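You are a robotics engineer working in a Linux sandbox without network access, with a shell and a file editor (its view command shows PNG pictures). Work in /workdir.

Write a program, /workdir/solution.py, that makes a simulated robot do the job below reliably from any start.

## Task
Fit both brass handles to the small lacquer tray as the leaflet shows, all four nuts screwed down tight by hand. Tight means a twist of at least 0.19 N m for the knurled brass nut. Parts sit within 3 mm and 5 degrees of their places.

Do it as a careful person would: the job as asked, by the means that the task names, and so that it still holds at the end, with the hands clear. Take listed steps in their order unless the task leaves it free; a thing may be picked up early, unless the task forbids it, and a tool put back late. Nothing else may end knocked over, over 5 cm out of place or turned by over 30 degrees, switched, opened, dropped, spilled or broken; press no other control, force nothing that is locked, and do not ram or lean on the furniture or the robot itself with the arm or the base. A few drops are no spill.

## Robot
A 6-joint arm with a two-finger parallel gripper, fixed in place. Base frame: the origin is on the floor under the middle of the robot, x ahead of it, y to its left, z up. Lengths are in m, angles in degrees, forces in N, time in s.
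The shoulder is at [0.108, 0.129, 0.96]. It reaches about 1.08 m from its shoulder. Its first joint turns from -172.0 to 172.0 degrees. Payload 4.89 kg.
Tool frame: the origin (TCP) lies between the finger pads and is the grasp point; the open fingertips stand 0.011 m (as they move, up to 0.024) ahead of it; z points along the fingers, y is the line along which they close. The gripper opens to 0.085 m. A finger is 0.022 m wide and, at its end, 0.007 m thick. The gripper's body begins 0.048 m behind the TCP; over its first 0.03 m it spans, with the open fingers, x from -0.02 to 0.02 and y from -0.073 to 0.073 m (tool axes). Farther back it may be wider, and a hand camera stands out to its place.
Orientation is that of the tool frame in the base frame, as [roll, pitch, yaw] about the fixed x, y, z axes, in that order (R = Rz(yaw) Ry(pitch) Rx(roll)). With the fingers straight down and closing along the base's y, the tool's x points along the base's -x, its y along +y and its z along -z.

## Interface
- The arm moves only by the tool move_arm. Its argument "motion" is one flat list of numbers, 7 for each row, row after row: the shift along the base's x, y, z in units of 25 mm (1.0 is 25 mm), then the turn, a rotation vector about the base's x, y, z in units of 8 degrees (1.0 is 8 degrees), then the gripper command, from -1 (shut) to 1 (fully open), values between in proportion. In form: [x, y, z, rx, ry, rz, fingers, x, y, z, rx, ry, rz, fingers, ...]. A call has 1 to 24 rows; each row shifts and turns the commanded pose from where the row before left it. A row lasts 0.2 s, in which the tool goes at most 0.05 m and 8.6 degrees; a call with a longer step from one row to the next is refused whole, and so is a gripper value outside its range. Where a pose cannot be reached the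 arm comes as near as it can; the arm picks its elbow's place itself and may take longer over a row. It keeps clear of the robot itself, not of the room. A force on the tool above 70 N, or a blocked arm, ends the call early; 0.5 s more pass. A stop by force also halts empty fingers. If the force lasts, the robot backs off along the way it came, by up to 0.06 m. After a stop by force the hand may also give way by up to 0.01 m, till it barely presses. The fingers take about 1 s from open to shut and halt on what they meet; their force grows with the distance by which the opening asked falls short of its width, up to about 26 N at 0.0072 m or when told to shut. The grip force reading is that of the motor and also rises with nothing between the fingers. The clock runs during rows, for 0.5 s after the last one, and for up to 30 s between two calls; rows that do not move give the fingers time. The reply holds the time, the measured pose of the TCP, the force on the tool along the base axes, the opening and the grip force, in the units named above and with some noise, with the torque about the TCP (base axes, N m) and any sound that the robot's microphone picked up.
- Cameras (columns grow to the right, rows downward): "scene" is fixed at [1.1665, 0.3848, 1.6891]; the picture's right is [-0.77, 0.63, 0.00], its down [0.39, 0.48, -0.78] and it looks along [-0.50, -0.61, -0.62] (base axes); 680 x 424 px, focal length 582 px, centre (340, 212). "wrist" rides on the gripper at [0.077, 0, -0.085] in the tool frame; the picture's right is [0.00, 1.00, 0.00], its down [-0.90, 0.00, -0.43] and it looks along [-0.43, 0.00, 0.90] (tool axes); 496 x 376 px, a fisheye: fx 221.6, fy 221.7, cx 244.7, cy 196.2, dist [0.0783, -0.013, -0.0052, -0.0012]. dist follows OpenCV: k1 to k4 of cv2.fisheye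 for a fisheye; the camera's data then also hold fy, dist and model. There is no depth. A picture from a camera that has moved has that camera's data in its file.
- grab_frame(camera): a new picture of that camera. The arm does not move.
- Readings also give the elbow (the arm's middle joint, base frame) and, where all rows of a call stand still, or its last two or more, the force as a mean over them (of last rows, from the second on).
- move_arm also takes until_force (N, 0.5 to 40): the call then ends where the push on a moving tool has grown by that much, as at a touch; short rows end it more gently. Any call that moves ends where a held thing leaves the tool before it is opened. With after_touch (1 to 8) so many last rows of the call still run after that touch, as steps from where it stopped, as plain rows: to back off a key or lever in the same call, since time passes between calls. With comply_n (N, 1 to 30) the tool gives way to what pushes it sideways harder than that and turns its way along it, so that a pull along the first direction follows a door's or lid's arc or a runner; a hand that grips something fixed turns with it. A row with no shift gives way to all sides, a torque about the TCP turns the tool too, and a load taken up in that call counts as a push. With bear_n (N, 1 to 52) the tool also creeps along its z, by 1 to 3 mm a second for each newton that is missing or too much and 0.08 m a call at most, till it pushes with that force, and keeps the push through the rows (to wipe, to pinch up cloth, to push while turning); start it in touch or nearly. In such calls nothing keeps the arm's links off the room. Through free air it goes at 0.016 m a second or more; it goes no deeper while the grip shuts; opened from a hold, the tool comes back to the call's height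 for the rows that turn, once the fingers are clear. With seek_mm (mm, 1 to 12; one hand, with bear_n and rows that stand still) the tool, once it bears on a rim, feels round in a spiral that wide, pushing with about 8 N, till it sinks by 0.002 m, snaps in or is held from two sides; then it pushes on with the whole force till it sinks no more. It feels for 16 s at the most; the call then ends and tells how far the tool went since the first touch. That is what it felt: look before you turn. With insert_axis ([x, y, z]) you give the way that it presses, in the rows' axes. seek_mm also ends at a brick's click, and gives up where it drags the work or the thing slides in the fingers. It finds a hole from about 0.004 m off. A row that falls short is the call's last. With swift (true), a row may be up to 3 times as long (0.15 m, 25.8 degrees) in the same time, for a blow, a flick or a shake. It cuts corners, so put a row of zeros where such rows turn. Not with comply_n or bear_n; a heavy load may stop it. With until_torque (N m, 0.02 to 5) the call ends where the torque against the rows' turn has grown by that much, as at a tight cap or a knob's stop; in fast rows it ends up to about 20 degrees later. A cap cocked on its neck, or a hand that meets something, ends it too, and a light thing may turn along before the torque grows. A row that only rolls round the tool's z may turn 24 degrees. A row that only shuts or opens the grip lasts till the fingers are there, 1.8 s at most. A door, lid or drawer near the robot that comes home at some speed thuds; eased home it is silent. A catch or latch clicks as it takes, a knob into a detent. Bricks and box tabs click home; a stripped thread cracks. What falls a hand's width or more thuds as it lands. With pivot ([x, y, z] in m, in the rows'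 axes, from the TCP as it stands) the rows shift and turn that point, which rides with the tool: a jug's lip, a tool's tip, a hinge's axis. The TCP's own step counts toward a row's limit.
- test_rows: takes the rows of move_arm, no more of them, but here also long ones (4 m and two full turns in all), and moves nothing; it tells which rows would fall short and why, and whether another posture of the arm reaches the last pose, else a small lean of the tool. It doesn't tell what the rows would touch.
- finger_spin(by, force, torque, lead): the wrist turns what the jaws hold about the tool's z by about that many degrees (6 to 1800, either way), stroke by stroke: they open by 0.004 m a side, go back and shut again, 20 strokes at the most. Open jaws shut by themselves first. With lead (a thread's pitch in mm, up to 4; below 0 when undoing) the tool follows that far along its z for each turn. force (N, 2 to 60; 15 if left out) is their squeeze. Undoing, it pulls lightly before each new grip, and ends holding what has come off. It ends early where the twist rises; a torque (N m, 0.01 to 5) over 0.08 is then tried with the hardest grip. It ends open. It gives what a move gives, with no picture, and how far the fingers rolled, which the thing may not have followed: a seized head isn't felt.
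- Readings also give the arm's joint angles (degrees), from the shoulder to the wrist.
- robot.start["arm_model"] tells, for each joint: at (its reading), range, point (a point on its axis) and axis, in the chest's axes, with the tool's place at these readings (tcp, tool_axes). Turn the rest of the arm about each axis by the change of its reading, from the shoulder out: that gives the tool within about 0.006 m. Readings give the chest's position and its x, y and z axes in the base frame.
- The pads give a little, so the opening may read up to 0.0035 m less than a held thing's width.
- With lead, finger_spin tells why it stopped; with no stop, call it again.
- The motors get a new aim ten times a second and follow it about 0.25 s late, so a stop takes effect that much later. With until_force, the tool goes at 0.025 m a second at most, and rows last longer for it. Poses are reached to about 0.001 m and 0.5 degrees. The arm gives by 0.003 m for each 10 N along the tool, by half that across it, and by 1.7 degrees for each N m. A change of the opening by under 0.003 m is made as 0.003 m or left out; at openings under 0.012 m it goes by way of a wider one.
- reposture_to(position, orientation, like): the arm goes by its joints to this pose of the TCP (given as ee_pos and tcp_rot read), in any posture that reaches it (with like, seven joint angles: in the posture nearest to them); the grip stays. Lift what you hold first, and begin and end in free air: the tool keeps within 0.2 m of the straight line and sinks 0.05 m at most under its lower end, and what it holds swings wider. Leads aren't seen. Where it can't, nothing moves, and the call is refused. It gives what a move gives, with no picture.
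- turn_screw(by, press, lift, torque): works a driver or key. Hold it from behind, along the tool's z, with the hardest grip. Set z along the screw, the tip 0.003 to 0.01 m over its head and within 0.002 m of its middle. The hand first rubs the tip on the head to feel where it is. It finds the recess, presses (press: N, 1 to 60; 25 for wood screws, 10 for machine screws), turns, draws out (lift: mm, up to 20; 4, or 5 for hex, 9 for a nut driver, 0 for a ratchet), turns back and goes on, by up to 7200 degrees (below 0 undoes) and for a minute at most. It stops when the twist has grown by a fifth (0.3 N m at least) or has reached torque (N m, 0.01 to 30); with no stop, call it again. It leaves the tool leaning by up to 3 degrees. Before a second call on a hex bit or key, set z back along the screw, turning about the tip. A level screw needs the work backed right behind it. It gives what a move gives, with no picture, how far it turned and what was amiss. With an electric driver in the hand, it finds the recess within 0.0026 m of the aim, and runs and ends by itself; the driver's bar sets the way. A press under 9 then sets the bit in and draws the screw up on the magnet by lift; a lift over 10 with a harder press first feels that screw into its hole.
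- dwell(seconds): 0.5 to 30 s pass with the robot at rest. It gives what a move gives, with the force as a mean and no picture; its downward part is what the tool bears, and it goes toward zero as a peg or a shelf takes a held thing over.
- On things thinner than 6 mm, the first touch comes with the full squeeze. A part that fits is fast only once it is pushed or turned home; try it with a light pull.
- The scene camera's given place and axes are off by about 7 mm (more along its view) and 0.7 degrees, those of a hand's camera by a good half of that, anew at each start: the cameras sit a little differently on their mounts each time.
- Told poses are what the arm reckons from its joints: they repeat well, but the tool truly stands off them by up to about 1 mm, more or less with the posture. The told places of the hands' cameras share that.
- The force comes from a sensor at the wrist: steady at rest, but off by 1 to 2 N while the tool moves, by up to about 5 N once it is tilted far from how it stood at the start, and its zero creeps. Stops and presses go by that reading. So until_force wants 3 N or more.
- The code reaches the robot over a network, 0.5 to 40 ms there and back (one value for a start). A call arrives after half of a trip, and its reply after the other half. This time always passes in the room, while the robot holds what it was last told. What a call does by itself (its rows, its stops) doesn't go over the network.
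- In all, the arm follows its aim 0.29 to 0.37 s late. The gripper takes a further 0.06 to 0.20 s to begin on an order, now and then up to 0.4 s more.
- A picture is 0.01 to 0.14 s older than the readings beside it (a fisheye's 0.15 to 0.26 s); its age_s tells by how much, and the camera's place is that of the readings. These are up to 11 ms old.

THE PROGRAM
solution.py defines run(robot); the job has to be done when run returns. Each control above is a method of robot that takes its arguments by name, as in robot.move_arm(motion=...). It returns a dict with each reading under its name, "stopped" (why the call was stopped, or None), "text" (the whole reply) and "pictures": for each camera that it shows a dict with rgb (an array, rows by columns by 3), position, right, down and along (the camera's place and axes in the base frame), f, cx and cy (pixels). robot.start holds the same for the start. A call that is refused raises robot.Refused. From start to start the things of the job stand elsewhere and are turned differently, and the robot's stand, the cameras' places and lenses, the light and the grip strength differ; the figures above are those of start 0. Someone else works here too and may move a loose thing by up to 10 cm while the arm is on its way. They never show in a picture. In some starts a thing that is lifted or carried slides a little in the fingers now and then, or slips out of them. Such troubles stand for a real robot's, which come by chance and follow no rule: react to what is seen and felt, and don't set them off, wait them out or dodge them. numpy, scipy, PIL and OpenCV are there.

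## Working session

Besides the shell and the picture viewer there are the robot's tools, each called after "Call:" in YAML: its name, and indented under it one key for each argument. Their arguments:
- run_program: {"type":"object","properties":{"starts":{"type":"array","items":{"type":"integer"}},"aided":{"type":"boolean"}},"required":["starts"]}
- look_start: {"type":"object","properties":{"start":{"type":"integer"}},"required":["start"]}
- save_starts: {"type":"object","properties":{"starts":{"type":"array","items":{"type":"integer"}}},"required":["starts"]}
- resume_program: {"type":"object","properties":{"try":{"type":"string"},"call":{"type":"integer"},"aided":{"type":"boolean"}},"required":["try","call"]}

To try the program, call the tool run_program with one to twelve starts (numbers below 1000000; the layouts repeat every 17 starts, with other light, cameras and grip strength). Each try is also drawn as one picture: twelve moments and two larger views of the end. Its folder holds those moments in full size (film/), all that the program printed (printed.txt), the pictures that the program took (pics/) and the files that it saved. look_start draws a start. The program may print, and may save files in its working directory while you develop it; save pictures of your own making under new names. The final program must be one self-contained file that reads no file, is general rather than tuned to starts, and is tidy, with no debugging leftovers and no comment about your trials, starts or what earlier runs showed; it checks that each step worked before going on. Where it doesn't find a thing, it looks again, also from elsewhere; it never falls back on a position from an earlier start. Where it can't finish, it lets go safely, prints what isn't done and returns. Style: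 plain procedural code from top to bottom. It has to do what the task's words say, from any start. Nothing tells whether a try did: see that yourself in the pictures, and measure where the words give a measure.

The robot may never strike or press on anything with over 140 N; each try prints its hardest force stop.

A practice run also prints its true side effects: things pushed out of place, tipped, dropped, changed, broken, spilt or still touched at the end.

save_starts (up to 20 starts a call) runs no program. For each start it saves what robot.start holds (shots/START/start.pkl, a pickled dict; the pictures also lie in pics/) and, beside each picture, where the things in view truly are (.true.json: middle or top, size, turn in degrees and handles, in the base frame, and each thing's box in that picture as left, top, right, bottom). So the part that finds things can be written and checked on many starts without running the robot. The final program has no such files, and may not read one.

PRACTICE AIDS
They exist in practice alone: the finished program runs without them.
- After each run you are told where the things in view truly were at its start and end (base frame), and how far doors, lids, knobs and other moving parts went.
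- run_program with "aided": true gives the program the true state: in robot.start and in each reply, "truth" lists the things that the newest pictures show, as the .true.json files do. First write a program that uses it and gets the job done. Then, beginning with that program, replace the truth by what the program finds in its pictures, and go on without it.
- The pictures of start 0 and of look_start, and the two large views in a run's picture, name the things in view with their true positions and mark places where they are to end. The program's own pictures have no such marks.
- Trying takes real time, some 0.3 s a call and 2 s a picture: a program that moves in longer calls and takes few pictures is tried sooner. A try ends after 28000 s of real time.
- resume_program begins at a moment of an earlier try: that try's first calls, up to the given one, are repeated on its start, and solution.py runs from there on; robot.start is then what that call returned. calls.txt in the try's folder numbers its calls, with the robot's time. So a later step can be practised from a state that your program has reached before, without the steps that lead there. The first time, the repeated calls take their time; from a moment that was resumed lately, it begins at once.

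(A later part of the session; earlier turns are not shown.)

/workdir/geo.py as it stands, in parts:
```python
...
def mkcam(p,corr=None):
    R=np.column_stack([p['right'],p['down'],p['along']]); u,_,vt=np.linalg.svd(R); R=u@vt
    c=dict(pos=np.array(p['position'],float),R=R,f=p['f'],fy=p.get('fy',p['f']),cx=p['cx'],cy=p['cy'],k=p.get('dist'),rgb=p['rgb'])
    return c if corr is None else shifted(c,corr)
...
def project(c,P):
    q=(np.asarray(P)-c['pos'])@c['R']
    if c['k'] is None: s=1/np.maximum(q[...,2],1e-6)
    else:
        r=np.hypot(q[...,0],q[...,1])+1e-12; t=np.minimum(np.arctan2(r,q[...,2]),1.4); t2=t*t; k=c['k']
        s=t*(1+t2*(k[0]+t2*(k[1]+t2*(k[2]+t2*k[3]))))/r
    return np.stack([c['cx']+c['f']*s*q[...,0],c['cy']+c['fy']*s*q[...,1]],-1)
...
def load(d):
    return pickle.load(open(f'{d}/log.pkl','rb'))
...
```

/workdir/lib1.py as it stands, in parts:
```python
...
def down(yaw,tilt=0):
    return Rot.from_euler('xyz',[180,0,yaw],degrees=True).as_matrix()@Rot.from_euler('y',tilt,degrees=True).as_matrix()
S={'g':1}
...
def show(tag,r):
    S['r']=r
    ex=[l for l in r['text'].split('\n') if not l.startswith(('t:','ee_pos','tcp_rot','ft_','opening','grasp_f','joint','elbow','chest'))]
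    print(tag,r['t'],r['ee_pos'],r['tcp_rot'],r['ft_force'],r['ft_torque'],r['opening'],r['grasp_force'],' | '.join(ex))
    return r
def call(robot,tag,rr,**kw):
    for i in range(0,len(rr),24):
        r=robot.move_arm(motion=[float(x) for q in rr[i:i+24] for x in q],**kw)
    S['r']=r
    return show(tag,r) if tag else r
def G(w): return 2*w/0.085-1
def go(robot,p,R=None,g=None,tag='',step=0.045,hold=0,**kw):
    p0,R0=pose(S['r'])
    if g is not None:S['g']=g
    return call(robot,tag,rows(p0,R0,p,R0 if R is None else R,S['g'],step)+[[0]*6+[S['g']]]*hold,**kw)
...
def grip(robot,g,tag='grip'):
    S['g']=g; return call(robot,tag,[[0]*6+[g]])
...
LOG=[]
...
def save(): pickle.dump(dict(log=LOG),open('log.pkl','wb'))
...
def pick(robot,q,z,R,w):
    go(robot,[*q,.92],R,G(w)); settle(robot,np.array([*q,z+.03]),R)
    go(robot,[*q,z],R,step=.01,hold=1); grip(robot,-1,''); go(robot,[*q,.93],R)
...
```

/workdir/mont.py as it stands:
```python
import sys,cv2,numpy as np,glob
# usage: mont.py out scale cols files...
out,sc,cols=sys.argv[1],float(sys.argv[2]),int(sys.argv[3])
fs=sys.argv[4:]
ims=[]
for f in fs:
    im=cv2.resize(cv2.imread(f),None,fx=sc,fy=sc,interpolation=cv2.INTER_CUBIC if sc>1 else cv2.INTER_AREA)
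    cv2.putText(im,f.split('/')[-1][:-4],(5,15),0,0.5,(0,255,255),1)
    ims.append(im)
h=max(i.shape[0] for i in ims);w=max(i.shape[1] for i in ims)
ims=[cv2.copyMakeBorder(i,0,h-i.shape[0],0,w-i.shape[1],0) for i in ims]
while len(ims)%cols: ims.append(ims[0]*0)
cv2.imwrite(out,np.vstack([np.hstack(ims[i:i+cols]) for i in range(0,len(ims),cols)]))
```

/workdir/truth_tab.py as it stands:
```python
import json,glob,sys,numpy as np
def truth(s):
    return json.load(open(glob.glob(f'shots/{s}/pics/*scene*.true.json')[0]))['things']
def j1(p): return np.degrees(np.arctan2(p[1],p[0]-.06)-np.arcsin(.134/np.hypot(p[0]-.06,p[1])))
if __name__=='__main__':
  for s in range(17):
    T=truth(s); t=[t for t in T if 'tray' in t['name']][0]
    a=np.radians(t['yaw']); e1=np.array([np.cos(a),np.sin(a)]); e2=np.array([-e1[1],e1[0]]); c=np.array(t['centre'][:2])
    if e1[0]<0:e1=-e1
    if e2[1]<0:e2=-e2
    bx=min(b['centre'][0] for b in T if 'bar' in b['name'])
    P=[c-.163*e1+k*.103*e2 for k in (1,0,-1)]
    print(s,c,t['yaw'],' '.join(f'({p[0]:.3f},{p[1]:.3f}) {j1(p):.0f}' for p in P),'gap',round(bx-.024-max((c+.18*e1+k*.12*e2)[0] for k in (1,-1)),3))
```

Call:
resume_program:
  try: "011_start0"
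  call: 96

```text
start 0: the program ran to its end; ended at 418 s after 130 calls; force stops 0; side effects: none; picture: runs/015_start0/film.png
truly, at the start (base frame, m): small lacquer tray middle [0.326, -0.442, 0.809], turned -175.0 degrees; brass post middle [0.737, -0.47, 0.788], turned 90.0 degrees; brass post middle [0.737, -0.279, 0.768], turned 5.0 degrees; brass post middle [0.716, -0.389, 0.788], turned 35.0 degrees; brass post middle [0.701, -0.477, 0.788], turned 56.0 degrees; brass handle bar middle [0.655, -0.432, 0.783], turned 180.0 degrees; brass handle bar middle [0.601, -0.432, 0.783], turned 180.0 degrees; knurled brass nut middle [0.801, -0.303, 0.775], turned 25.0 degrees; knurled brass nut middle [0.768, -0.403, 0.78], turned 0.0 degrees; knurled brass nut middle [0.806, -0.471, 0.775], turned -157.0 degrees; knurled brass nut middle [0.768, -0.519, 0.78], turned 0.0 degrees
truly, at the end (base frame, m): small lacquer tray middle [0.326, -0.441, 0.809], turned -175.0 degrees; brass post middle [0.479, -0.323, 0.82], turned -175.0 degrees; brass post middle [0.737, -0.279, 0.768], turned 5.0 degrees; brass post middle [0.498, -0.528, 0.82], turned 40.0 degrees; brass post middle [0.701, -0.477, 0.788], turned 56.0 degrees; brass handle bar middle [0.655, -0.432, 0.783], turned 180.0 degrees; brass handle bar middle [0.488, -0.427, 0.845], turned -175.0 degrees; knurled brass nut middle [0.801, -0.303, 0.775], turned 25.0 degrees; knurled brass nut middle [0.479, -0.323, 0.862], turned -6.0 degrees; knurled brass nut middle [0.806, -0.471, 0.775], turned -157.0 degrees; knurled brass nut middle [0.768, -0.519, 0.78], turned 0.0 degrees; handle parts board middle [0.685, -0.432, 0.77], turned 180.0 degrees; left table drawer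 middle [0.7, -0.46, 0.65], slid to 0.0 (shut 0.0, open 0.33); tray leaflet middle [0.377, -0.696, 0.893], turned -180.0 degrees; television remote middle [0.68, -0.669, 0.772], turned 90.0 degrees
truly, parts that move: left table drawer slides from 0 (shut) to 330 (open) mm: 0 at the start, 0 to 0 on the way, 0 at the end
grip 131.1 [0.4777, -0.3248, 0.8839] [179.9, 0.2, 95.0] [0.4, -0.3, -0.1] [0.02, 0.06, 0.01] 0.0404 0.1 mean force: [1.29, 0.4, -0.73]
20 [-1.1, 3.8, -0.2] 0.17 0.16 0.14 [-180.0, -34.7, 130.1] 0.0252 None
21 [1.2, 2.1, 0.3] 0.15 0.14 0.13 [179.8, -34.9, 130.3] 0.0256 None
22 [2.9, 2.2, 0.0] 0.08 0.1 0.1 [-179.4, -34.9, 129.7] 0.0256 None
23 [2.4, 1.1, 0.2] 0.21 0.22 0.11 [179.8, -34.7, 130.2] 0.0252 None
24 [0.5, 1.6, 0.7] 0.42 0.38 0.09 [179.7, -35.0, 130.6] 0.0256 None
25 [1.2, 2.2, 0.6] 0.47 0.39 0.15 [-180.0, -34.8, 130.6] 0.0256 None
26 [0.6, 1.6, 0.0] 0.43 0.33 0.15 [-180.0, -35.4, 130.7] 0.0256 None
27 [1.2, 1.8, 0.3] 0.44 0.36 0.13 [179.8, -35.3, 130.6] 0.0256 None
28 [0.5, 2.2, 0.3] 0.45 0.34 0.17 [-180.0, -35.1, 130.7] 0.0256 None
grip 361.3 [0.4815, -0.3235, 0.878] [179.9, -35.0, -169.9] [0.7, 1.1, 0.6] [-0.15, 0.02, 0.07] 0.0404 0.0 mean force: [0.49, 1.12, 0.45]
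spin 379.1 [0.4785, -0.3241, 0.8775] [-179.5, -0.1, 95.5] [0.7, 0.5, 0.3] [-0.07, 0.11, 0.03] 0.038 0.0 mean force: [0.39, 0.25, 0.05] | fingers rolled: 0.0 | strokes: 2 | stopped: the twist at the wrist rose to the torque asked for
spin 391.2 [0.4785, -0.3242, 0.8775] [-179.4, -0.1, 93.8] [0.2, 0.6, 0.1] [-0.09, 0.03, 0.02] 0.038 0.1 mean force: [0.25, 0.35, 0.17] | fingers rolled: 0.0 | strokes: 2 | stopped: the twist at the wrist rose to the torque asked for
spin 401.2 [0.4782, -0.3233, 0.8774] [-179.8, 0.7, 4.0] [0.2, 0.7, 0.0] [-0.1, 0.03, 0.04] 0.038 0.1 mean force: [0.27, 0.44, 0.13] | fingers rolled: 90.0 | strokes: 2
spin 416.5 [0.4781, -0.323, 0.8772] [180.0, 0.5, -25.4] [0.0, 0.3, 0.0] [-0.06, -0.01, 0.0] 0.0384 0.1 mean force: [-0.13, 0.24, 0.26] | fingers rolled: 90.0 | strokes: 2
```

```bash
cd /workdir
python - <<'E'
from truth_tab import *
for t in truth(4): print(t['name'],t['centre'],t['yaw'],t['tilt'],t['foot_top_z'])
E
cat lib1.py > solution.py; cat >> solution.py <<'E'
def tr(robot,tag):
    r=robot.dwell(seconds=1); S['r']=r
    q=robot.grab_frame(camera='wrist')
    LOG.append(dict(tag=tag,pic=q['pictures']['wrist'],truth=q['truth'],r={k:r[k] for k in ('ee_pos','tcp_rot','opening','joint angles')}))
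    T=q['truth']; T=T['things'] if isinstance(T,dict) else T
    n=[t for t in T if 'nut' in t['name'] and t['centre'][0]<.42]
    print(tag,[(t['centre'],t['yaw'],t['tilt'],t['foot_top_z']) for t in n])
    return np.array(n[0]['centre']) if n else None
def run(robot):
    S['r']=robot.start
    T=robot.start['truth']; T=T['things'] if isinstance(T,dict) else T
    c=np.array([.256,-.456])
    go(robot,[*c,.93],down(90),-1); go(robot,[*c,.81],down(90),hold=1)
    call(robot,'floor',[[0,0,-.08,0,0,0,-1]]*16,until_force=3); go(robot,[*c,.93])
    go(robot,[c[0],-.60,.93]);go(robot,[*c,.93])
    n=[t for t in T if 'nut' in t['name'] and t['tilt']>170][0]['centre']
    pick(robot,n[:2],n[2]+.0145,down(90),.042); show('held',S['r'])
    go(robot,[*c,.93]); go(robot,[*c,.81],hold=1)
    call(robot,'set',[[0,0,-.08,0,0,0,-1]]*16,until_force=3); grip(robot,G(.042),''); go(robot,[*c,.87])
    p=tr(robot,'set')
    def at(p,yaw,tau):
        R=down(yaw,tau); return p-R@[0,0,.011],R
    for k in range(2):
        q,R=at(p,0,-40); go(robot,q+[0,0,.07],R); go(robot,q,R,step=.01,hold=1); show('down',S['r']); grip(robot,-1)
        go(robot,q+[0,0,.08],R); go(robot,[*c,.88],down(90)); tr(robot,'held')
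        q,R=at(np.array([*c,p[2]]),180,50); go(robot,q+[0,0,.08],R); go(robot,q+[0,0,.01],R,hold=1)
        call(robot,'set',[[0,0,-.04,0,0,0,-1]]*16,until_force=3); grip(robot,G(.042),''); tr(robot,'let go'); go(robot,q+[0,0,.08],R)
        go(robot,[*c,.87],down(90)); p=tr(robot,'after')
        if k==0:
            go(robot,[*p[:2],.87],down(180)); go(robot,[*p[:2],p[2]+.014],step=.01,hold=1); grip(robot,-1); go(robot,[*c,.82],down(90)); go(robot,[*c,.81],down(0),hold=1)
            call(robot,'set',[[0,0,-.08,0,0,0,-1]]*16,until_force=3); grip(robot,G(.042),''); go(robot,[*c,.87]); p=tr(robot,'turned')
    save()
E
```

```text
small lacquer tray [0.256, -0.456, 0.809] 178.0 0 [0.76, 0.858]
brass post [0.64, -0.353, 0.788] 164.0 0 [0.768, 0.808]
brass post [0.607, -0.464, 0.788] 103.0 0 [0.768, 0.808]
brass post [0.466, -0.499, 0.78] -71.0 0 [0.76, 0.8]
brass post [0.621, -0.428, 0.788] -23.0 0 [0.768, 0.808]
brass handle bar [0.567, -0.425, 0.783] -178.0 0 [0.778, 0.788]
brass handle bar [0.513, -0.426, 0.783] -178.0 0 [0.778, 0.788]
knurled brass nut [0.743, -0.334, 0.772] 117.0 180 [0.76, 0.783]
knurled brass nut [0.679, -0.393, 0.78] 2.0 0 [0.768, 0.791]
knurled brass nut [0.701, -0.441, 0.78] -56.0 0 [0.768, 0.791]
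knurled brass nut [0.698, -0.495, 0.78] 77.0 0 [0.768, 0.791]
tray leaflet [0.232, -0.711, 0.893] -179.0 0 [0.76, 1.025]
teaspoon [-0.14, -0.64, 0.767] 80.0 0 [0.76, 0.774]
yellow tulip [0.276, -0.858, 0.768] 5.0 18 [0.748, 0.788]
```

Call:
run_program:
  starts: [4]
  aided: true

```text
start 4: the program ran to its end; ended at 113 s after 67 calls; force stops 0; side effects: none; picture: runs/016_start4/film.png
truly, at the start (base frame, m): small lacquer tray middle [0.256, -0.456, 0.809], turned 178.0 degrees; brass post middle [0.64, -0.353, 0.788], turned 164.0 degrees; brass post middle [0.607, -0.464, 0.788], turned 103.0 degrees; brass post middle [0.466, -0.499, 0.78], turned -71.0 degrees; brass post middle [0.621, -0.428, 0.788], turned -23.0 degrees; brass handle bar middle [0.567, -0.425, 0.783], turned -178.0 degrees; brass handle bar middle [0.513, -0.426, 0.783], turned -178.0 degrees; knurled brass nut middle [0.743, -0.334, 0.772], turned 117.0 degrees; knurled brass nut middle [0.679, -0.393, 0.78], turned 2.0 degrees; knurled brass nut middle [0.701, -0.441, 0.78], turned -56.0 degrees; knurled brass nut middle [0.698, -0.495, 0.78], turned 77.0 degrees; tray leaflet middle [0.232, -0.711, 0.893], turned -179.0 degrees; teaspoon middle [-0.14, -0.64, 0.767], turned 80.0 degrees; yellow tulip middle [0.276, -0.858, 0.768], turned 5.0 degrees
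truly, at the end (base frame, m): small lacquer tray middle [0.256, -0.456, 0.809], turned 178.0 degrees; brass post middle [0.64, -0.353, 0.788], turned 164.0 degrees; brass post middle [0.607, -0.464, 0.788], turned 103.0 degrees; brass post middle [0.466, -0.499, 0.78], turned -71.0 degrees; brass post middle [0.621, -0.428, 0.788], turned -23.0 degrees; brass handle bar middle [0.567, -0.425, 0.783], turned -178.0 degrees; brass handle bar middle [0.513, -0.426, 0.783], turned -178.0 degrees; knurled brass nut middle [0.25, -0.455, 0.778], turned -119.0 degrees; knurled brass nut middle [0.679, -0.393, 0.78], turned 2.0 degrees; knurled brass nut middle [0.701, -0.441, 0.78], turned -56.0 degrees; knurled brass nut middle [0.698, -0.495, 0.78], turned 77.0 degrees; tray leaflet middle [0.232, -0.711, 0.893], turned -179.0 degrees; handle parts board middle [0.597, -0.424, 0.77], turned -178.0 degrees; remote power key middle [0.572, -0.6, 0.784], slid to -0.0 (shut 0.0, open 0.002); remote louder key middle [0.57, -0.634, 0.784], slid to -0.0 (shut 0.0, open 0.002); remote quieter key middle [0.57, -0.658, 0.784], slid to -0.0 (shut 0.0, open 0.002)
truly, parts that move: left table drawer slides from 0 (shut) to 330 (open) mm: 0 at the start, 0 to 0 on the way, 0 at the end; right table drawer slides from 0 (shut) to 330 (open) mm: 0 at the start, 0 to 0 on the way, 0 at the end; remote power key slides from 0 (shut) to 2 (open) mm: -0 at the start, -0 to -0 on the way, -0 at the end; remote louder key slides from 0 (shut) to 2 (open) mm: -0 at the start, -0 to -0 on the way, -0 at the end; remote quieter key slides from 0 (shut) to 2 (open) mm: -0 at the start, -0 to -0 on the way, -0 at the end
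floor 7.8 [0.2563, -0.4562, 0.79] [179.6, 0.1, 90.3] [0.1, 0.0, 1.2] [-0.02, -0.03, -0.04] 0.0 34.6 stopped in row 13: the force on the tool changed by as much as was asked; the commanded pose now lies on the row's line, as far along as the tool got
held 26.6 [0.7428, -0.3341, 0.9308] [-179.9, -0.1, 90.2] [-0.3, 0.1, -0.5] [-0.01, -0.04, -0.01] 0.0255 44.1 
set 33.9 [0.2561, -0.456, 0.7923] [180.0, 0.0, 90.2] [0.2, 0.3, 0.7] [-0.05, 0.01, -0.01] 0.0255 43.6 stopped in row 11: the force on the tool changed by as much as was asked; the commanded pose now lies on the row's line, as far along as the tool got
set [([0.256, -0.456, 0.778], 117.0, 180, [0.766, 0.789])]
down 43.5 [0.2629, -0.4565, 0.7901] [-180.0, 40.4, -0.2] [-1.8, -0.6, 14.6] [0.36, 0.07, -0.39] 0.0423 1.3 
grip 45.0 [0.2644, -0.4569, 0.7915] [-180.0, 40.0, 0.0] [2.3, -2.5, 18.0] [0.44, -0.01, -0.41] 0.0255 43.3 mean force: [1.26, -1.78, 17.35]
held [([0.257, -0.455, 0.865], -158.0, 140, [0.844, 0.885])]
set 57.5 [0.2643, -0.4563, 0.7899] [179.9, -50.2, 180.0] [0.3, -4.3, 1.6] [0.33, -0.17, -0.56] 0.0255 43.2 stopped in row 8: the force on the tool changed by as much as was asked; the commanded pose now lies on the row's line, as far along as the tool got
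let go [([0.25, -0.454, 0.778], -93.0, 83, [0.76, 0.797])]
after [([0.25, -0.454, 0.778], -93.0, 83, [0.76, 0.797])]
grip 73.1 [0.25, -0.4541, 0.792] [179.8, 0.0, 179.7] [-0.2, -0.1, 0.6] [-0.02, -0.02, 0.0] 0.0255 43.8 mean force: [-0.12, -0.27, 0.49]
set 82.2 [0.2558, -0.4561, 0.792] [-179.7, -0.2, 0.2] [0.1, 0.0, 0.4] [0.04, 0.0, -0.03] 0.0255 44.0 stopped in row 11: the force on the tool changed by as much as was asked; the commanded pose now lies on the row's line, as far along as the tool got
turned [([0.256, -0.455, 0.778], 87.0, 83, [0.76, 0.797])]
down 90.2 [0.2632, -0.4543, 0.79] [180.0, 40.3, 0.0] [-1.1, -2.4, 14.3] [0.33, -0.02, -0.29] 0.042 0.9 
grip 91.9 [0.265, -0.4538, 0.7917] [180.0, 40.2, 0.1] [2.3, 2.9, 18.8] [0.3, -0.04, -0.48] 0.0255 43.6 mean force: [1.62, -0.8, 16.59]
held [([0.257, -0.455, 0.865], 162.0, 44, [0.844, 0.886])]
set 104.3 [0.2641, -0.4561, 0.7899] [179.9, -50.3, -180.0] [0.5, -4.0, 2.0] [0.29, -0.19, -0.56] 0.0255 44.0 stopped in row 8: the force on the tool changed by as much as was asked; the commanded pose now lies on the row's line, as far along as the tool got
let go [([0.25, -0.455, 0.778], -119.0, 0, [0.766, 0.789])]
after [([0.25, -0.455, 0.778], -119.0, 0, [0.766, 0.789])]
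```

```bash
cd /workdir; cut -c1-130 runs/016_start4/printed.txt; python mont.py a.png 0.8 3 $(ls runs/016_start4/pics/*wrist.png | tail -8)
```

```text
floor 7.8 [0.2563, -0.4562, 0.79] [179.6, 0.1, 90.3] [0.1, 0.0, 1.2] [-0.02, -0.03, -0.04] 0.0 34.6 stopped in row 13: the force o
held 26.6 [0.7428, -0.3341, 0.9308] [-179.9, -0.1, 90.2] [-0.3, 0.1, -0.5] [-0.01, -0.04, -0.01] 0.0255 44.1 
set 33.9 [0.2561, -0.456, 0.7923] [180.0, 0.0, 90.2] [0.2, 0.3, 0.7] [-0.05, 0.01, -0.01] 0.0255 43.6 stopped in row 11: the force
set [([0.256, -0.456, 0.778], 117.0, 180, [0.766, 0.789])]
down 43.5 [0.2629, -0.4565, 0.7901] [-180.0, 40.4, -0.2] [-1.8, -0.6, 14.6] [0.36, 0.07, -0.39] 0.0423 1.3 
grip 45.0 [0.2644, -0.4569, 0.7915] [-180.0, 40.0, 0.0] [2.3, -2.5, 18.0] [0.44, -0.01, -0.41] 0.0255 43.3 mean force: [1.26, -1.7
held [([0.257, -0.455, 0.865], -158.0, 140, [0.844, 0.885])]
set 57.5 [0.2643, -0.4563, 0.7899] [179.9, -50.2, 180.0] [0.3, -4.3, 1.6] [0.33, -0.17, -0.56] 0.0255 43.2 stopped in row 8: the f
let go [([0.25, -0.454, 0.778], -93.0, 83, [0.76, 0.797])]
after [([0.25, -0.454, 0.778], -93.0, 83, [0.76, 0.797])]
grip 73.1 [0.25, -0.4541, 0.792] [179.8, 0.0, 179.7] [-0.2, -0.1, 0.6] [-0.02, -0.02, 0.0] 0.0255 43.8 mean force: [-0.12, -0.27, 
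set 82.2 [0.2558, -0.4561, 0.792] [-179.7, -0.2, 0.2] [0.1, 0.0, 0.4] [0.04, 0.0, -0.03] 0.0255 44.0 stopped in row 11: the force 
turned [([0.256, -0.455, 0.778], 87.0, 83, [0.76, 0.797])]
down 90.2 [0.2632, -0.4543, 0.79] [180.0, 40.3, 0.0] [-1.1, -2.4, 14.3] [0.33, -0.02, -0.29] 0.042 0.9 
grip 91.9 [0.265, -0.4538, 0.7917] [180.0, 40.2, 0.1] [2.3, 2.9, 18.8] [0.3, -0.04, -0.48] 0.0255 43.6 mean force: [1.62, -0.8, 16
held [([0.257, -0.455, 0.865], 162.0, 44, [0.844, 0.886])]
set 104.3 [0.2641, -0.4561, 0.7899] [179.9, -50.3, -180.0] [0.5, -4.0, 2.0] [0.29, -0.19, -0.56] 0.0255 44.0 stopped in row 8: the
let go [([0.25, -0.455, 0.778], -119.0, 0, [0.766, 0.789])]
after [([0.25, -0.455, 0.778], -119.0, 0, [0.766, 0.789])]
```

View /workdir/a.png

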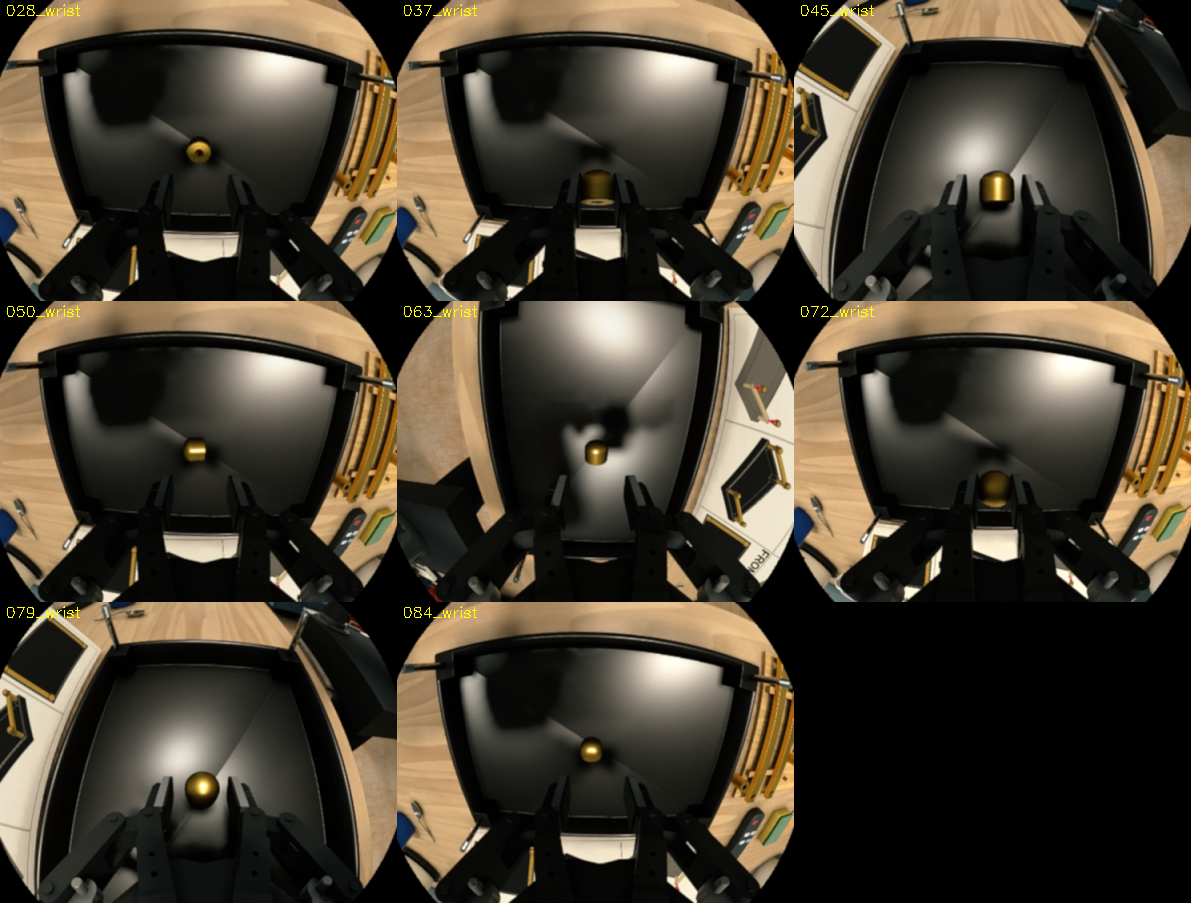

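```bash
cd /workdir
cat > v1.py <<'E'
from geo import *
def flat(cam, image, middle, half, cell, z):
    steps=(np.arange(int(2*half/cell))+.5)*cell-half
    x,y=np.meshgrid(middle[0]+steps,middle[1]+steps)
    pts=np.stack([x,y,np.full_like(x,z)],-1)
    uv=project(cam,pts).astype(np.float32)
    h,w=image.shape[:2]
    seen=(uv[...,0]>1)&(uv[...,0]<w-2)&(uv[...,1]>1)&(uv[...,1]<h-2)&((pts-cam['pos'])@cam['R'][:,2]>0)
    if cam['k'] is not None:
        seen&=(np.hypot(uv[...,0]-cam['cx'],uv[...,1]-cam['cy'])<225)&((uv[...,1]<216)|((abs(uv[...,0]-cam['cx'])<55)&(uv[...,1]<305)))
    return cv2.remap(image,uv[...,0],uv[...,1],cv2.INTER_LINEAR),seen,pts
def spot_tray(cam):
    cell=.005
    top,seen,pts=flat(cam,cam['rgb'].astype(np.float32),(0,0),1.0,cell,.785)
    warm=np.clip((top[...,0]-top[...,2])/50,0,1); lum=top.max(2)
    dark=np.clip((110-lum)/60,0,1)
    g=np.arange(-50,51)*cell; x,y=np.meshgrid(g,g); best=[]
    for a in np.radians(np.arange(0,180,3)):
        out=np.maximum(abs(x*np.cos(a)+y*np.sin(a))-.18,abs(y*np.cos(a)-x*np.sin(a))-.12)
        rim=((out<-.003)&(out>-.03)).astype(np.float32); ring=((out>.012)&(out<.035)).astype(np.float32); ins=(out<-.003).astype(np.float32)
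        f=lambda m,k:cv2.filter2D((m*seen).astype(np.float32),-1,k/k.sum(),borderType=cv2.BORDER_CONSTANT)
        s=f(dark,rim)*f(1-warm,ins)*f((1-dark)*(.5+.5*warm),ring)
        s[np.hypot(pts[...,0],pts[...,1])>.9]=0
        j,i=np.unravel_index(s.argmax(),s.shape); best.append((s[j,i],*pts[j,i,:2],a))
    return sorted(best)[::-1]
if __name__=='__main__':
    from truth_tab import truth
    import time
    for s in range(17):
        d=pickle.load(open(f'shots/{s}/start.pkl','rb')); t=truth(s)[0]; t0=time.time()
        b=spot_tray(mkcam(d['pictures']['scene'])); e=np.array(b[0][1:3])-t['centre'][:2]
        o=[q[0] for q in b if np.hypot(q[1]-b[0][1],q[2]-b[0][2])>.15]
        print(s,round(b[0][0],2),(e*1000).round(),round((np.degrees(b[0][3])-t['yaw']+90)%180-90),np.round(o[:1],2),round(time.time()-t0,1))
E
python v1.py
```

```text
0 0.68 [12. -6.] 1 [0.43] 1.6
1 0.78 [13.  4.] 2 [] 1.4
2 0.62 [27.  7.] -2 [0.27] 1.8
3 0.84 [-2. -1.] 1 [0.54] 1.8
4 0.82 [2. 9.] 2 [0.48] 1.5
5 0.73 [-29.  -9.] 0 [0.32] 1.2
6 0.76 [ 4. 11.] 1 [0.41] 1.2
7 0.84 [12. 12.] 2 [0.27] 1.2
8 0.83 [16.  6.] -1 [] 1.2
9 0.79 [ 3. 20.] 1 [0.44] 1.3
10 0.81 [11. -3.] 1 [0.52] 1.2
11 0.77 [24.  1.] 1 [0.43] 1.2
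12 0.89 [18.  1.] 1 [0.51] 1.2
13 0.59 [ 16. -11.] -1 [] 1.6
14 0.54 [10.  4.] 1 [0.32] 1.5
15 0.79 [20. -3.] 2 [0.53] 1.5
16 0.8 [-16. -26.] 1 [] 1.4
```

```bash
cd /workdir; cat > solution.py <<'E'
import numpy as np, pickle
from scipy.spatial.transform import Rotation as Rot
NOW={}
LOG=[]
def wrap(a): return (a+180)%360-180
def hand(yaw,lean=0): return (Rot.from_euler('xyz',[180,0,yaw],degrees=True)*Rot.from_euler('y',lean,degrees=True)).as_matrix()
def note(r):
    NOW.update(r); NOW['p']=np.array(r['ee_pos']); NOW['R']=Rot.from_euler('xyz',r['tcp_rot'],degrees=True).as_matrix(); return r
def easy_yaw(p):
    x,y=p[0]-.06,p[1]
    return np.degrees(np.arctan2(y,x)-np.arcsin(min(1,.134/np.hypot(x,y))))+180
def rows_to(poses,step=.045):
    p0,R0=NOW['p'],NOW['R']; rows=[]
    for p,yaw,lean,w in poses:
        y0=np.degrees(np.arctan2(R0[1,0],R0[0,0])); l0=np.degrees(np.arcsin(R0[2,0]))
        y0=easy_yaw(p0)+wrap(y0-easy_yaw(p0)); y1=easy_yaw(p)+wrap(yaw-easy_yaw(p))
        n=max(1,int(np.ceil(max(np.linalg.norm(p-p0)/step,np.hypot(y1-y0,lean-l0)/7.5))))
        for k in range(1,n+1):
            R=hand(y0+(y1-y0)*k/n,l0+(lean-l0)*k/n)
            rows.append([*((p-p0)/n/.025),*(Rot.from_matrix(R@R0.T).as_rotvec(degrees=True)/8),2*w/.085-1]); R0=R
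        p0=p
    return rows
def go(robot,p,yaw,lean=0,w=.085,step=.045,hold=0):
    rows=rows_to([(np.array(p),yaw,lean,w)],step); rows+=[[0]*6+[rows[-1][-1]]]*hold
    for i in range(0,len(rows),24): note(robot.move_arm(motion=[float(x) for q in rows[i:i+24] for x in q]))
    if np.linalg.norm(NOW['p']-p)>.004: print('short',np.round(p,3),NOW['p'],yaw,lean,NOW['stopped'])
def reachable(robot,p,yaw,lean):
    rows=rows_to([(np.array(p),yaw,lean,.04)],.1)
    r=robot.test_rows(motion=[float(x) for q in rows[:24] for x in q])
    return 'would fall short' not in r
def pic(robot,tag,**kw):
    q=robot.grab_frame(camera='wrist')
    LOG.append(dict(tag=tag,pic=q['pictures']['wrist'],r={k:NOW[k] for k in ('ee_pos','tcp_rot','opening','joint angles')},**kw))
def run(robot):
    note(robot.start)
    T=robot.start['truth']; T=T['things'] if isinstance(T,dict) else T
    t=[t for t in T if t['name']=='small lacquer tray'][0]; c=np.array([*t['centre'][:2],0]); a=t['yaw']
    v=np.array([-np.sin(np.radians(a)),np.cos(np.radians(a)),0]); v*=-np.sign(v@c); u=np.cross(v,[0,0,1]); U=np.degrees(np.arctan2(u[1],u[0])); Z=np.array([0,0,1.])
    e=easy_yaw(c)
    go(robot,c+1.05*Z,e,hold=2); pic(robot,'high')
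    for d in (135,45,-45,-135): go(robot,c+.90*Z,e+d,hold=2); pic(robot,'cal')
    for d in (-135,-45,45,135): go(robot,c+.07*u+1.0*Z,e+d,hold=2); pic(robot,'cal')
    cam=np.array([.0768,0,-.0845])
    for su,sv in ((-1,1),(-1,-1),(1,-1),(1,1)):
        s=c+su*.163*u+sv*.103*v
        go(robot,c+.93*Z,U+(180 if su<0 else 90))
        if su<0:
            ok=[(l,d) for l in (0,15,25,35,45) for d in (-60,-40,-20,0,20,40) if reachable(robot,s+.853*Z-hand(U+180+d,l)@[-.011*(l>0),0,.0225],U+180+d,l)]
            print(sv,{l:[d for q,d in ok if q==l] for l in (0,15,25,35,45)})
        yaw=U+(180 if su<0 else 90)
        for lean in (0,25,35):
            p=s+(1.0+.0005*lean)*Z-hand(yaw,lean)@cam
            if reachable(robot,p,yaw,lean): break
        go(robot,p,yaw,lean,hold=2); pic(robot,'stud',s=s)
    for sv,us in ((.075,(.2,.31,.42,.53)),(-.075,(.53,.42,.31,.2))):
        for k in us:
            go(robot,c+(k-.077)*u+sv*v+.95*Z,U,hold=2); pic(robot,'survey')
    T=robot.grab_frame(camera='scene')['truth']; T=T['things'] if isinstance(T,dict) else T
    for i,t in enumerate(T):
        if t['name'] in ('brass post','knurled brass nut'):
            yaw=U+(90 if i%2 else 0); R=hand(yaw)
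            for o in ((-.077,.08),(-.077,0),(-.077,-.08),(0,0)):
                go(robot,np.array([*t['centre'][:2],.90])+R@[*o,0],yaw,hold=2); pic(robot,'close',i=i)
        if t['name']=='brass handle bar':
            for o in (.103,-.103):
                go(robot,np.array([*t['centre'][:2],.90])+(o-.077)*v,U+90,hold=2); pic(robot,'bar',i=i)
    pickle.dump(dict(log=LOG,truth=T,c=c,u=u,v=v),open('log.pkl','wb'))
E
```

```text
(no output)
```

Call:
run_program:
  starts: [12,1]
  aided: true

```text
start 12: the program ran to its end; ended at 139 s after 184 calls; force stops 0; side effects: none; picture: runs/017_start12/film.png
truly, at the start (base frame, m): small lacquer tray middle [0.109, -0.513, 0.809], turned -178.0 degrees; brass post middle [0.528, -0.374, 0.788], turned 40.0 degrees; brass post middle [0.367, -0.503, 0.78], turned 54.0 degrees; brass post middle [0.368, -0.462, 0.78], turned 171.0 degrees; brass post middle [0.492, -0.584, 0.788], turned 18.0 degrees; brass handle bar middle [0.455, -0.482, 0.783], turned 180.0 degrees; brass handle bar middle [0.401, -0.482, 0.783], turned 180.0 degrees; knurled brass nut middle [0.576, -0.351, 0.775], turned 140.0 degrees; knurled brass nut middle [0.607, -0.462, 0.775], turned -86.0 degrees; knurled brass nut middle [0.568, -0.511, 0.78], turned 0.0 degrees; knurled brass nut middle [0.559, -0.595, 0.78], turned -170.0 degrees; tray leaflet middle [0.174, -0.766, 0.893], turned -179.0 degrees; teaspoon middle [-0.24, -0.69, 0.767], turned 80.0 degrees; tumbler middle [-0.08, -0.92, 0.806], turned 180.0 degrees; milk jug middle [-0.23, -0.89, 0.81], turned -180.0 degrees; right table drawer middle [-0.2, -0.51, 0.65], slid to 0.0 (shut 0.0, open 0.33)
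truly, at the end (base frame, m): small lacquer tray middle [0.109, -0.513, 0.809], turned -178.0 degrees; brass post middle [0.528, -0.374, 0.788], turned 40.0 degrees; brass post middle [0.367, -0.503, 0.78], turned 54.0 degrees; brass post middle [0.368, -0.462, 0.78], turned 171.0 degrees; brass post middle [0.492, -0.584, 0.788], turned 18.0 degrees; brass handle bar middle [0.455, -0.482, 0.783], turned 180.0 degrees; brass handle bar middle [0.401, -0.482, 0.783], turned 180.0 degrees; knurled brass nut middle [0.576, -0.351, 0.775], turned 140.0 degrees; knurled brass nut middle [0.607, -0.462, 0.775], turned -86.0 degrees; knurled brass nut middle [0.568, -0.511, 0.78], turned 0.0 degrees; knurled brass nut middle [0.559, -0.595, 0.78], turned -170.0 degrees; remote power key middle [0.472, -0.65, 0.784], slid to -0.0 (shut 0.0, open 0.002); remote channel key middle [0.49, -0.684, 0.784], slid to -0.0 (shut 0.0, open 0.002); sponge middle [0.6, -0.7, 0.776]; remote louder key middle [0.47, -0.684, 0.784], slid to -0.0 (shut 0.0, open 0.002); remote mute key middle [0.49, -0.708, 0.784], slid to -0.0 (shut 0.0, open 0.002)
truly, parts that move: right table drawer slides from 0 (shut) to 330 (open) mm: 0 at the start, 0 to 0 on the way, 0 at the end; remote louder key slides from 0 (shut) to 2 (open) mm: -0 at the start, -0 to -0 on the way, -0 at the end; remote power key slides from 0 (shut) to 2 (open) mm: -0 at the start, -0 to -0 on the way, -0 at the end; remote quieter key slides from 0 (shut) to 2 (open) mm: -0 at the start, -0 to -0 on the way, -0 at the end; remote mute key slides from 0 (shut) to 2 (open) mm: -0 at the start, -0 to -0 on the way, -0 at the end; remote channel key slides from 0 (shut) to 2 (open) mm: -0 at the start, -0 to -0 on the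 way, -0 at the end; left table drawer slides from 0 (shut) to 330 (open) mm: 0 at the start, 0 to 0 on the way, 0 at the end
1 {0: [], 15: [], 25: [-60, -40, -20], 35: [-60, -40, -20, 0], 45: [-60, -40, -20, 0, 20]}
-1 {0: [], 15: [-60, -40, -20, 0, 20], 25: [-60, -40, -20, 0, 20, 40], 35: [-60, -40, -20, 0, 20, 40], 45: [-60, -40, -20, 0, 20, 40]}

start 1: the program ran to its end; ended at 138 s after 183 calls; force stops 0; side effects: none; picture: runs/017_start1/film.png
truly, at the start (base frame, m): small lacquer tray middle [0.37, 0.224, 0.809], turned -92.0 degrees; brass post middle [0.45, 0.563, 0.788], turned 75.0 degrees; brass post middle [0.253, 0.543, 0.78], turned 41.0 degrees; brass post middle [0.411, 0.563, 0.788], turned 90.0 degrees; brass post middle [0.512, 0.592, 0.78], turned -168.0 degrees; brass handle bar middle [0.382, 0.505, 0.783], turned -90.0 degrees; brass handle bar middle [0.382, 0.451, 0.783], turned -90.0 degrees; knurled brass nut middle [0.252, 0.652, 0.772], turned -3.0 degrees; knurled brass nut middle [0.353, 0.618, 0.78], turned 90.0 degrees; knurled brass nut middle [0.399, 0.657, 0.775], turned 160.0 degrees; knurled brass nut middle [0.472, 0.636, 0.78], turned -54.0 degrees; handle parts board middle [0.382, 0.535, 0.77], turned -90.0 degrees
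truly, at the end (base frame, m): small lacquer tray middle [0.37, 0.224, 0.809], turned -92.0 degrees; brass post middle [0.45, 0.563, 0.788], turned 75.0 degrees; brass post middle [0.253, 0.543, 0.78], turned 41.0 degrees; brass post middle [0.411, 0.563, 0.788], turned 90.0 degrees; brass post middle [0.512, 0.592, 0.78], turned -168.0 degrees; brass handle bar middle [0.382, 0.505, 0.783], turned -90.0 degrees; brass handle bar middle [0.382, 0.451, 0.783], turned -90.0 degrees; knurled brass nut middle [0.252, 0.652, 0.772], turned -3.0 degrees; knurled brass nut middle [0.353, 0.618, 0.78], turned 90.0 degrees; knurled brass nut middle [0.399, 0.657, 0.775], turned 160.0 degrees; knurled brass nut middle [0.472, 0.636, 0.78], turned -54.0 degrees; sponge middle [0.6, 0.65, 0.776]; remote power key middle [0.55, 0.522, 0.784], slid to -0.0 (shut 0.0, open 0.002); handle parts board middle [0.382, 0.535, 0.77], turned -90.0 degrees; television remote middle [0.619, 0.53, 0.772], turned 180.0 degrees; coaster middle [0.62, 0.77, 0.763], turned -90.0 degrees
truly, parts that move: left table drawer slides from 0 (shut) to 330 (open) mm: 0 at the start, 0 to 0 on the way, 0 at the end; remote power key slides from 0 (shut) to 2 (open) mm: -0 at the start, -0 to -0 on the way, -0 at the end; remote louder key slides from 0 (shut) to 2 (open) mm: -0 at the start, -0 to -0 on the way, -0 at the end; remote quieter key slides from 0 (shut) to 2 (open) mm: -0 at the start, -0 to -0 on the way, -0 at the end; remote channel key slides from 0 (shut) to 2 (open) mm: -0 at the start, -0 to -0 on the way, -0 at the end; remote mute key slides from 0 (shut) to 2 (open) mm: -0 at the start, -0 to -0 on the way, -0 at the end
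1 {0: [-60, -40, -20, 0, 20, 40], 15: [-60, -40, -20, 0, 20], 25: [-60, -40, -20, 0, 20], 35: [-60, -40, -20, 0, 20], 45: [-60, -40, -20, 0, 20]}
-1 {0: [-60, -40, -20, 0, 20, 40], 15: [-60, -40, -20, 0, 20, 40], 25: [-60, -40, -20, 0, 20, 40], 35: [-60, -40, -20, 0, 20, 40], 45: [-60, -40, -20, 0, 20, 40]}
```

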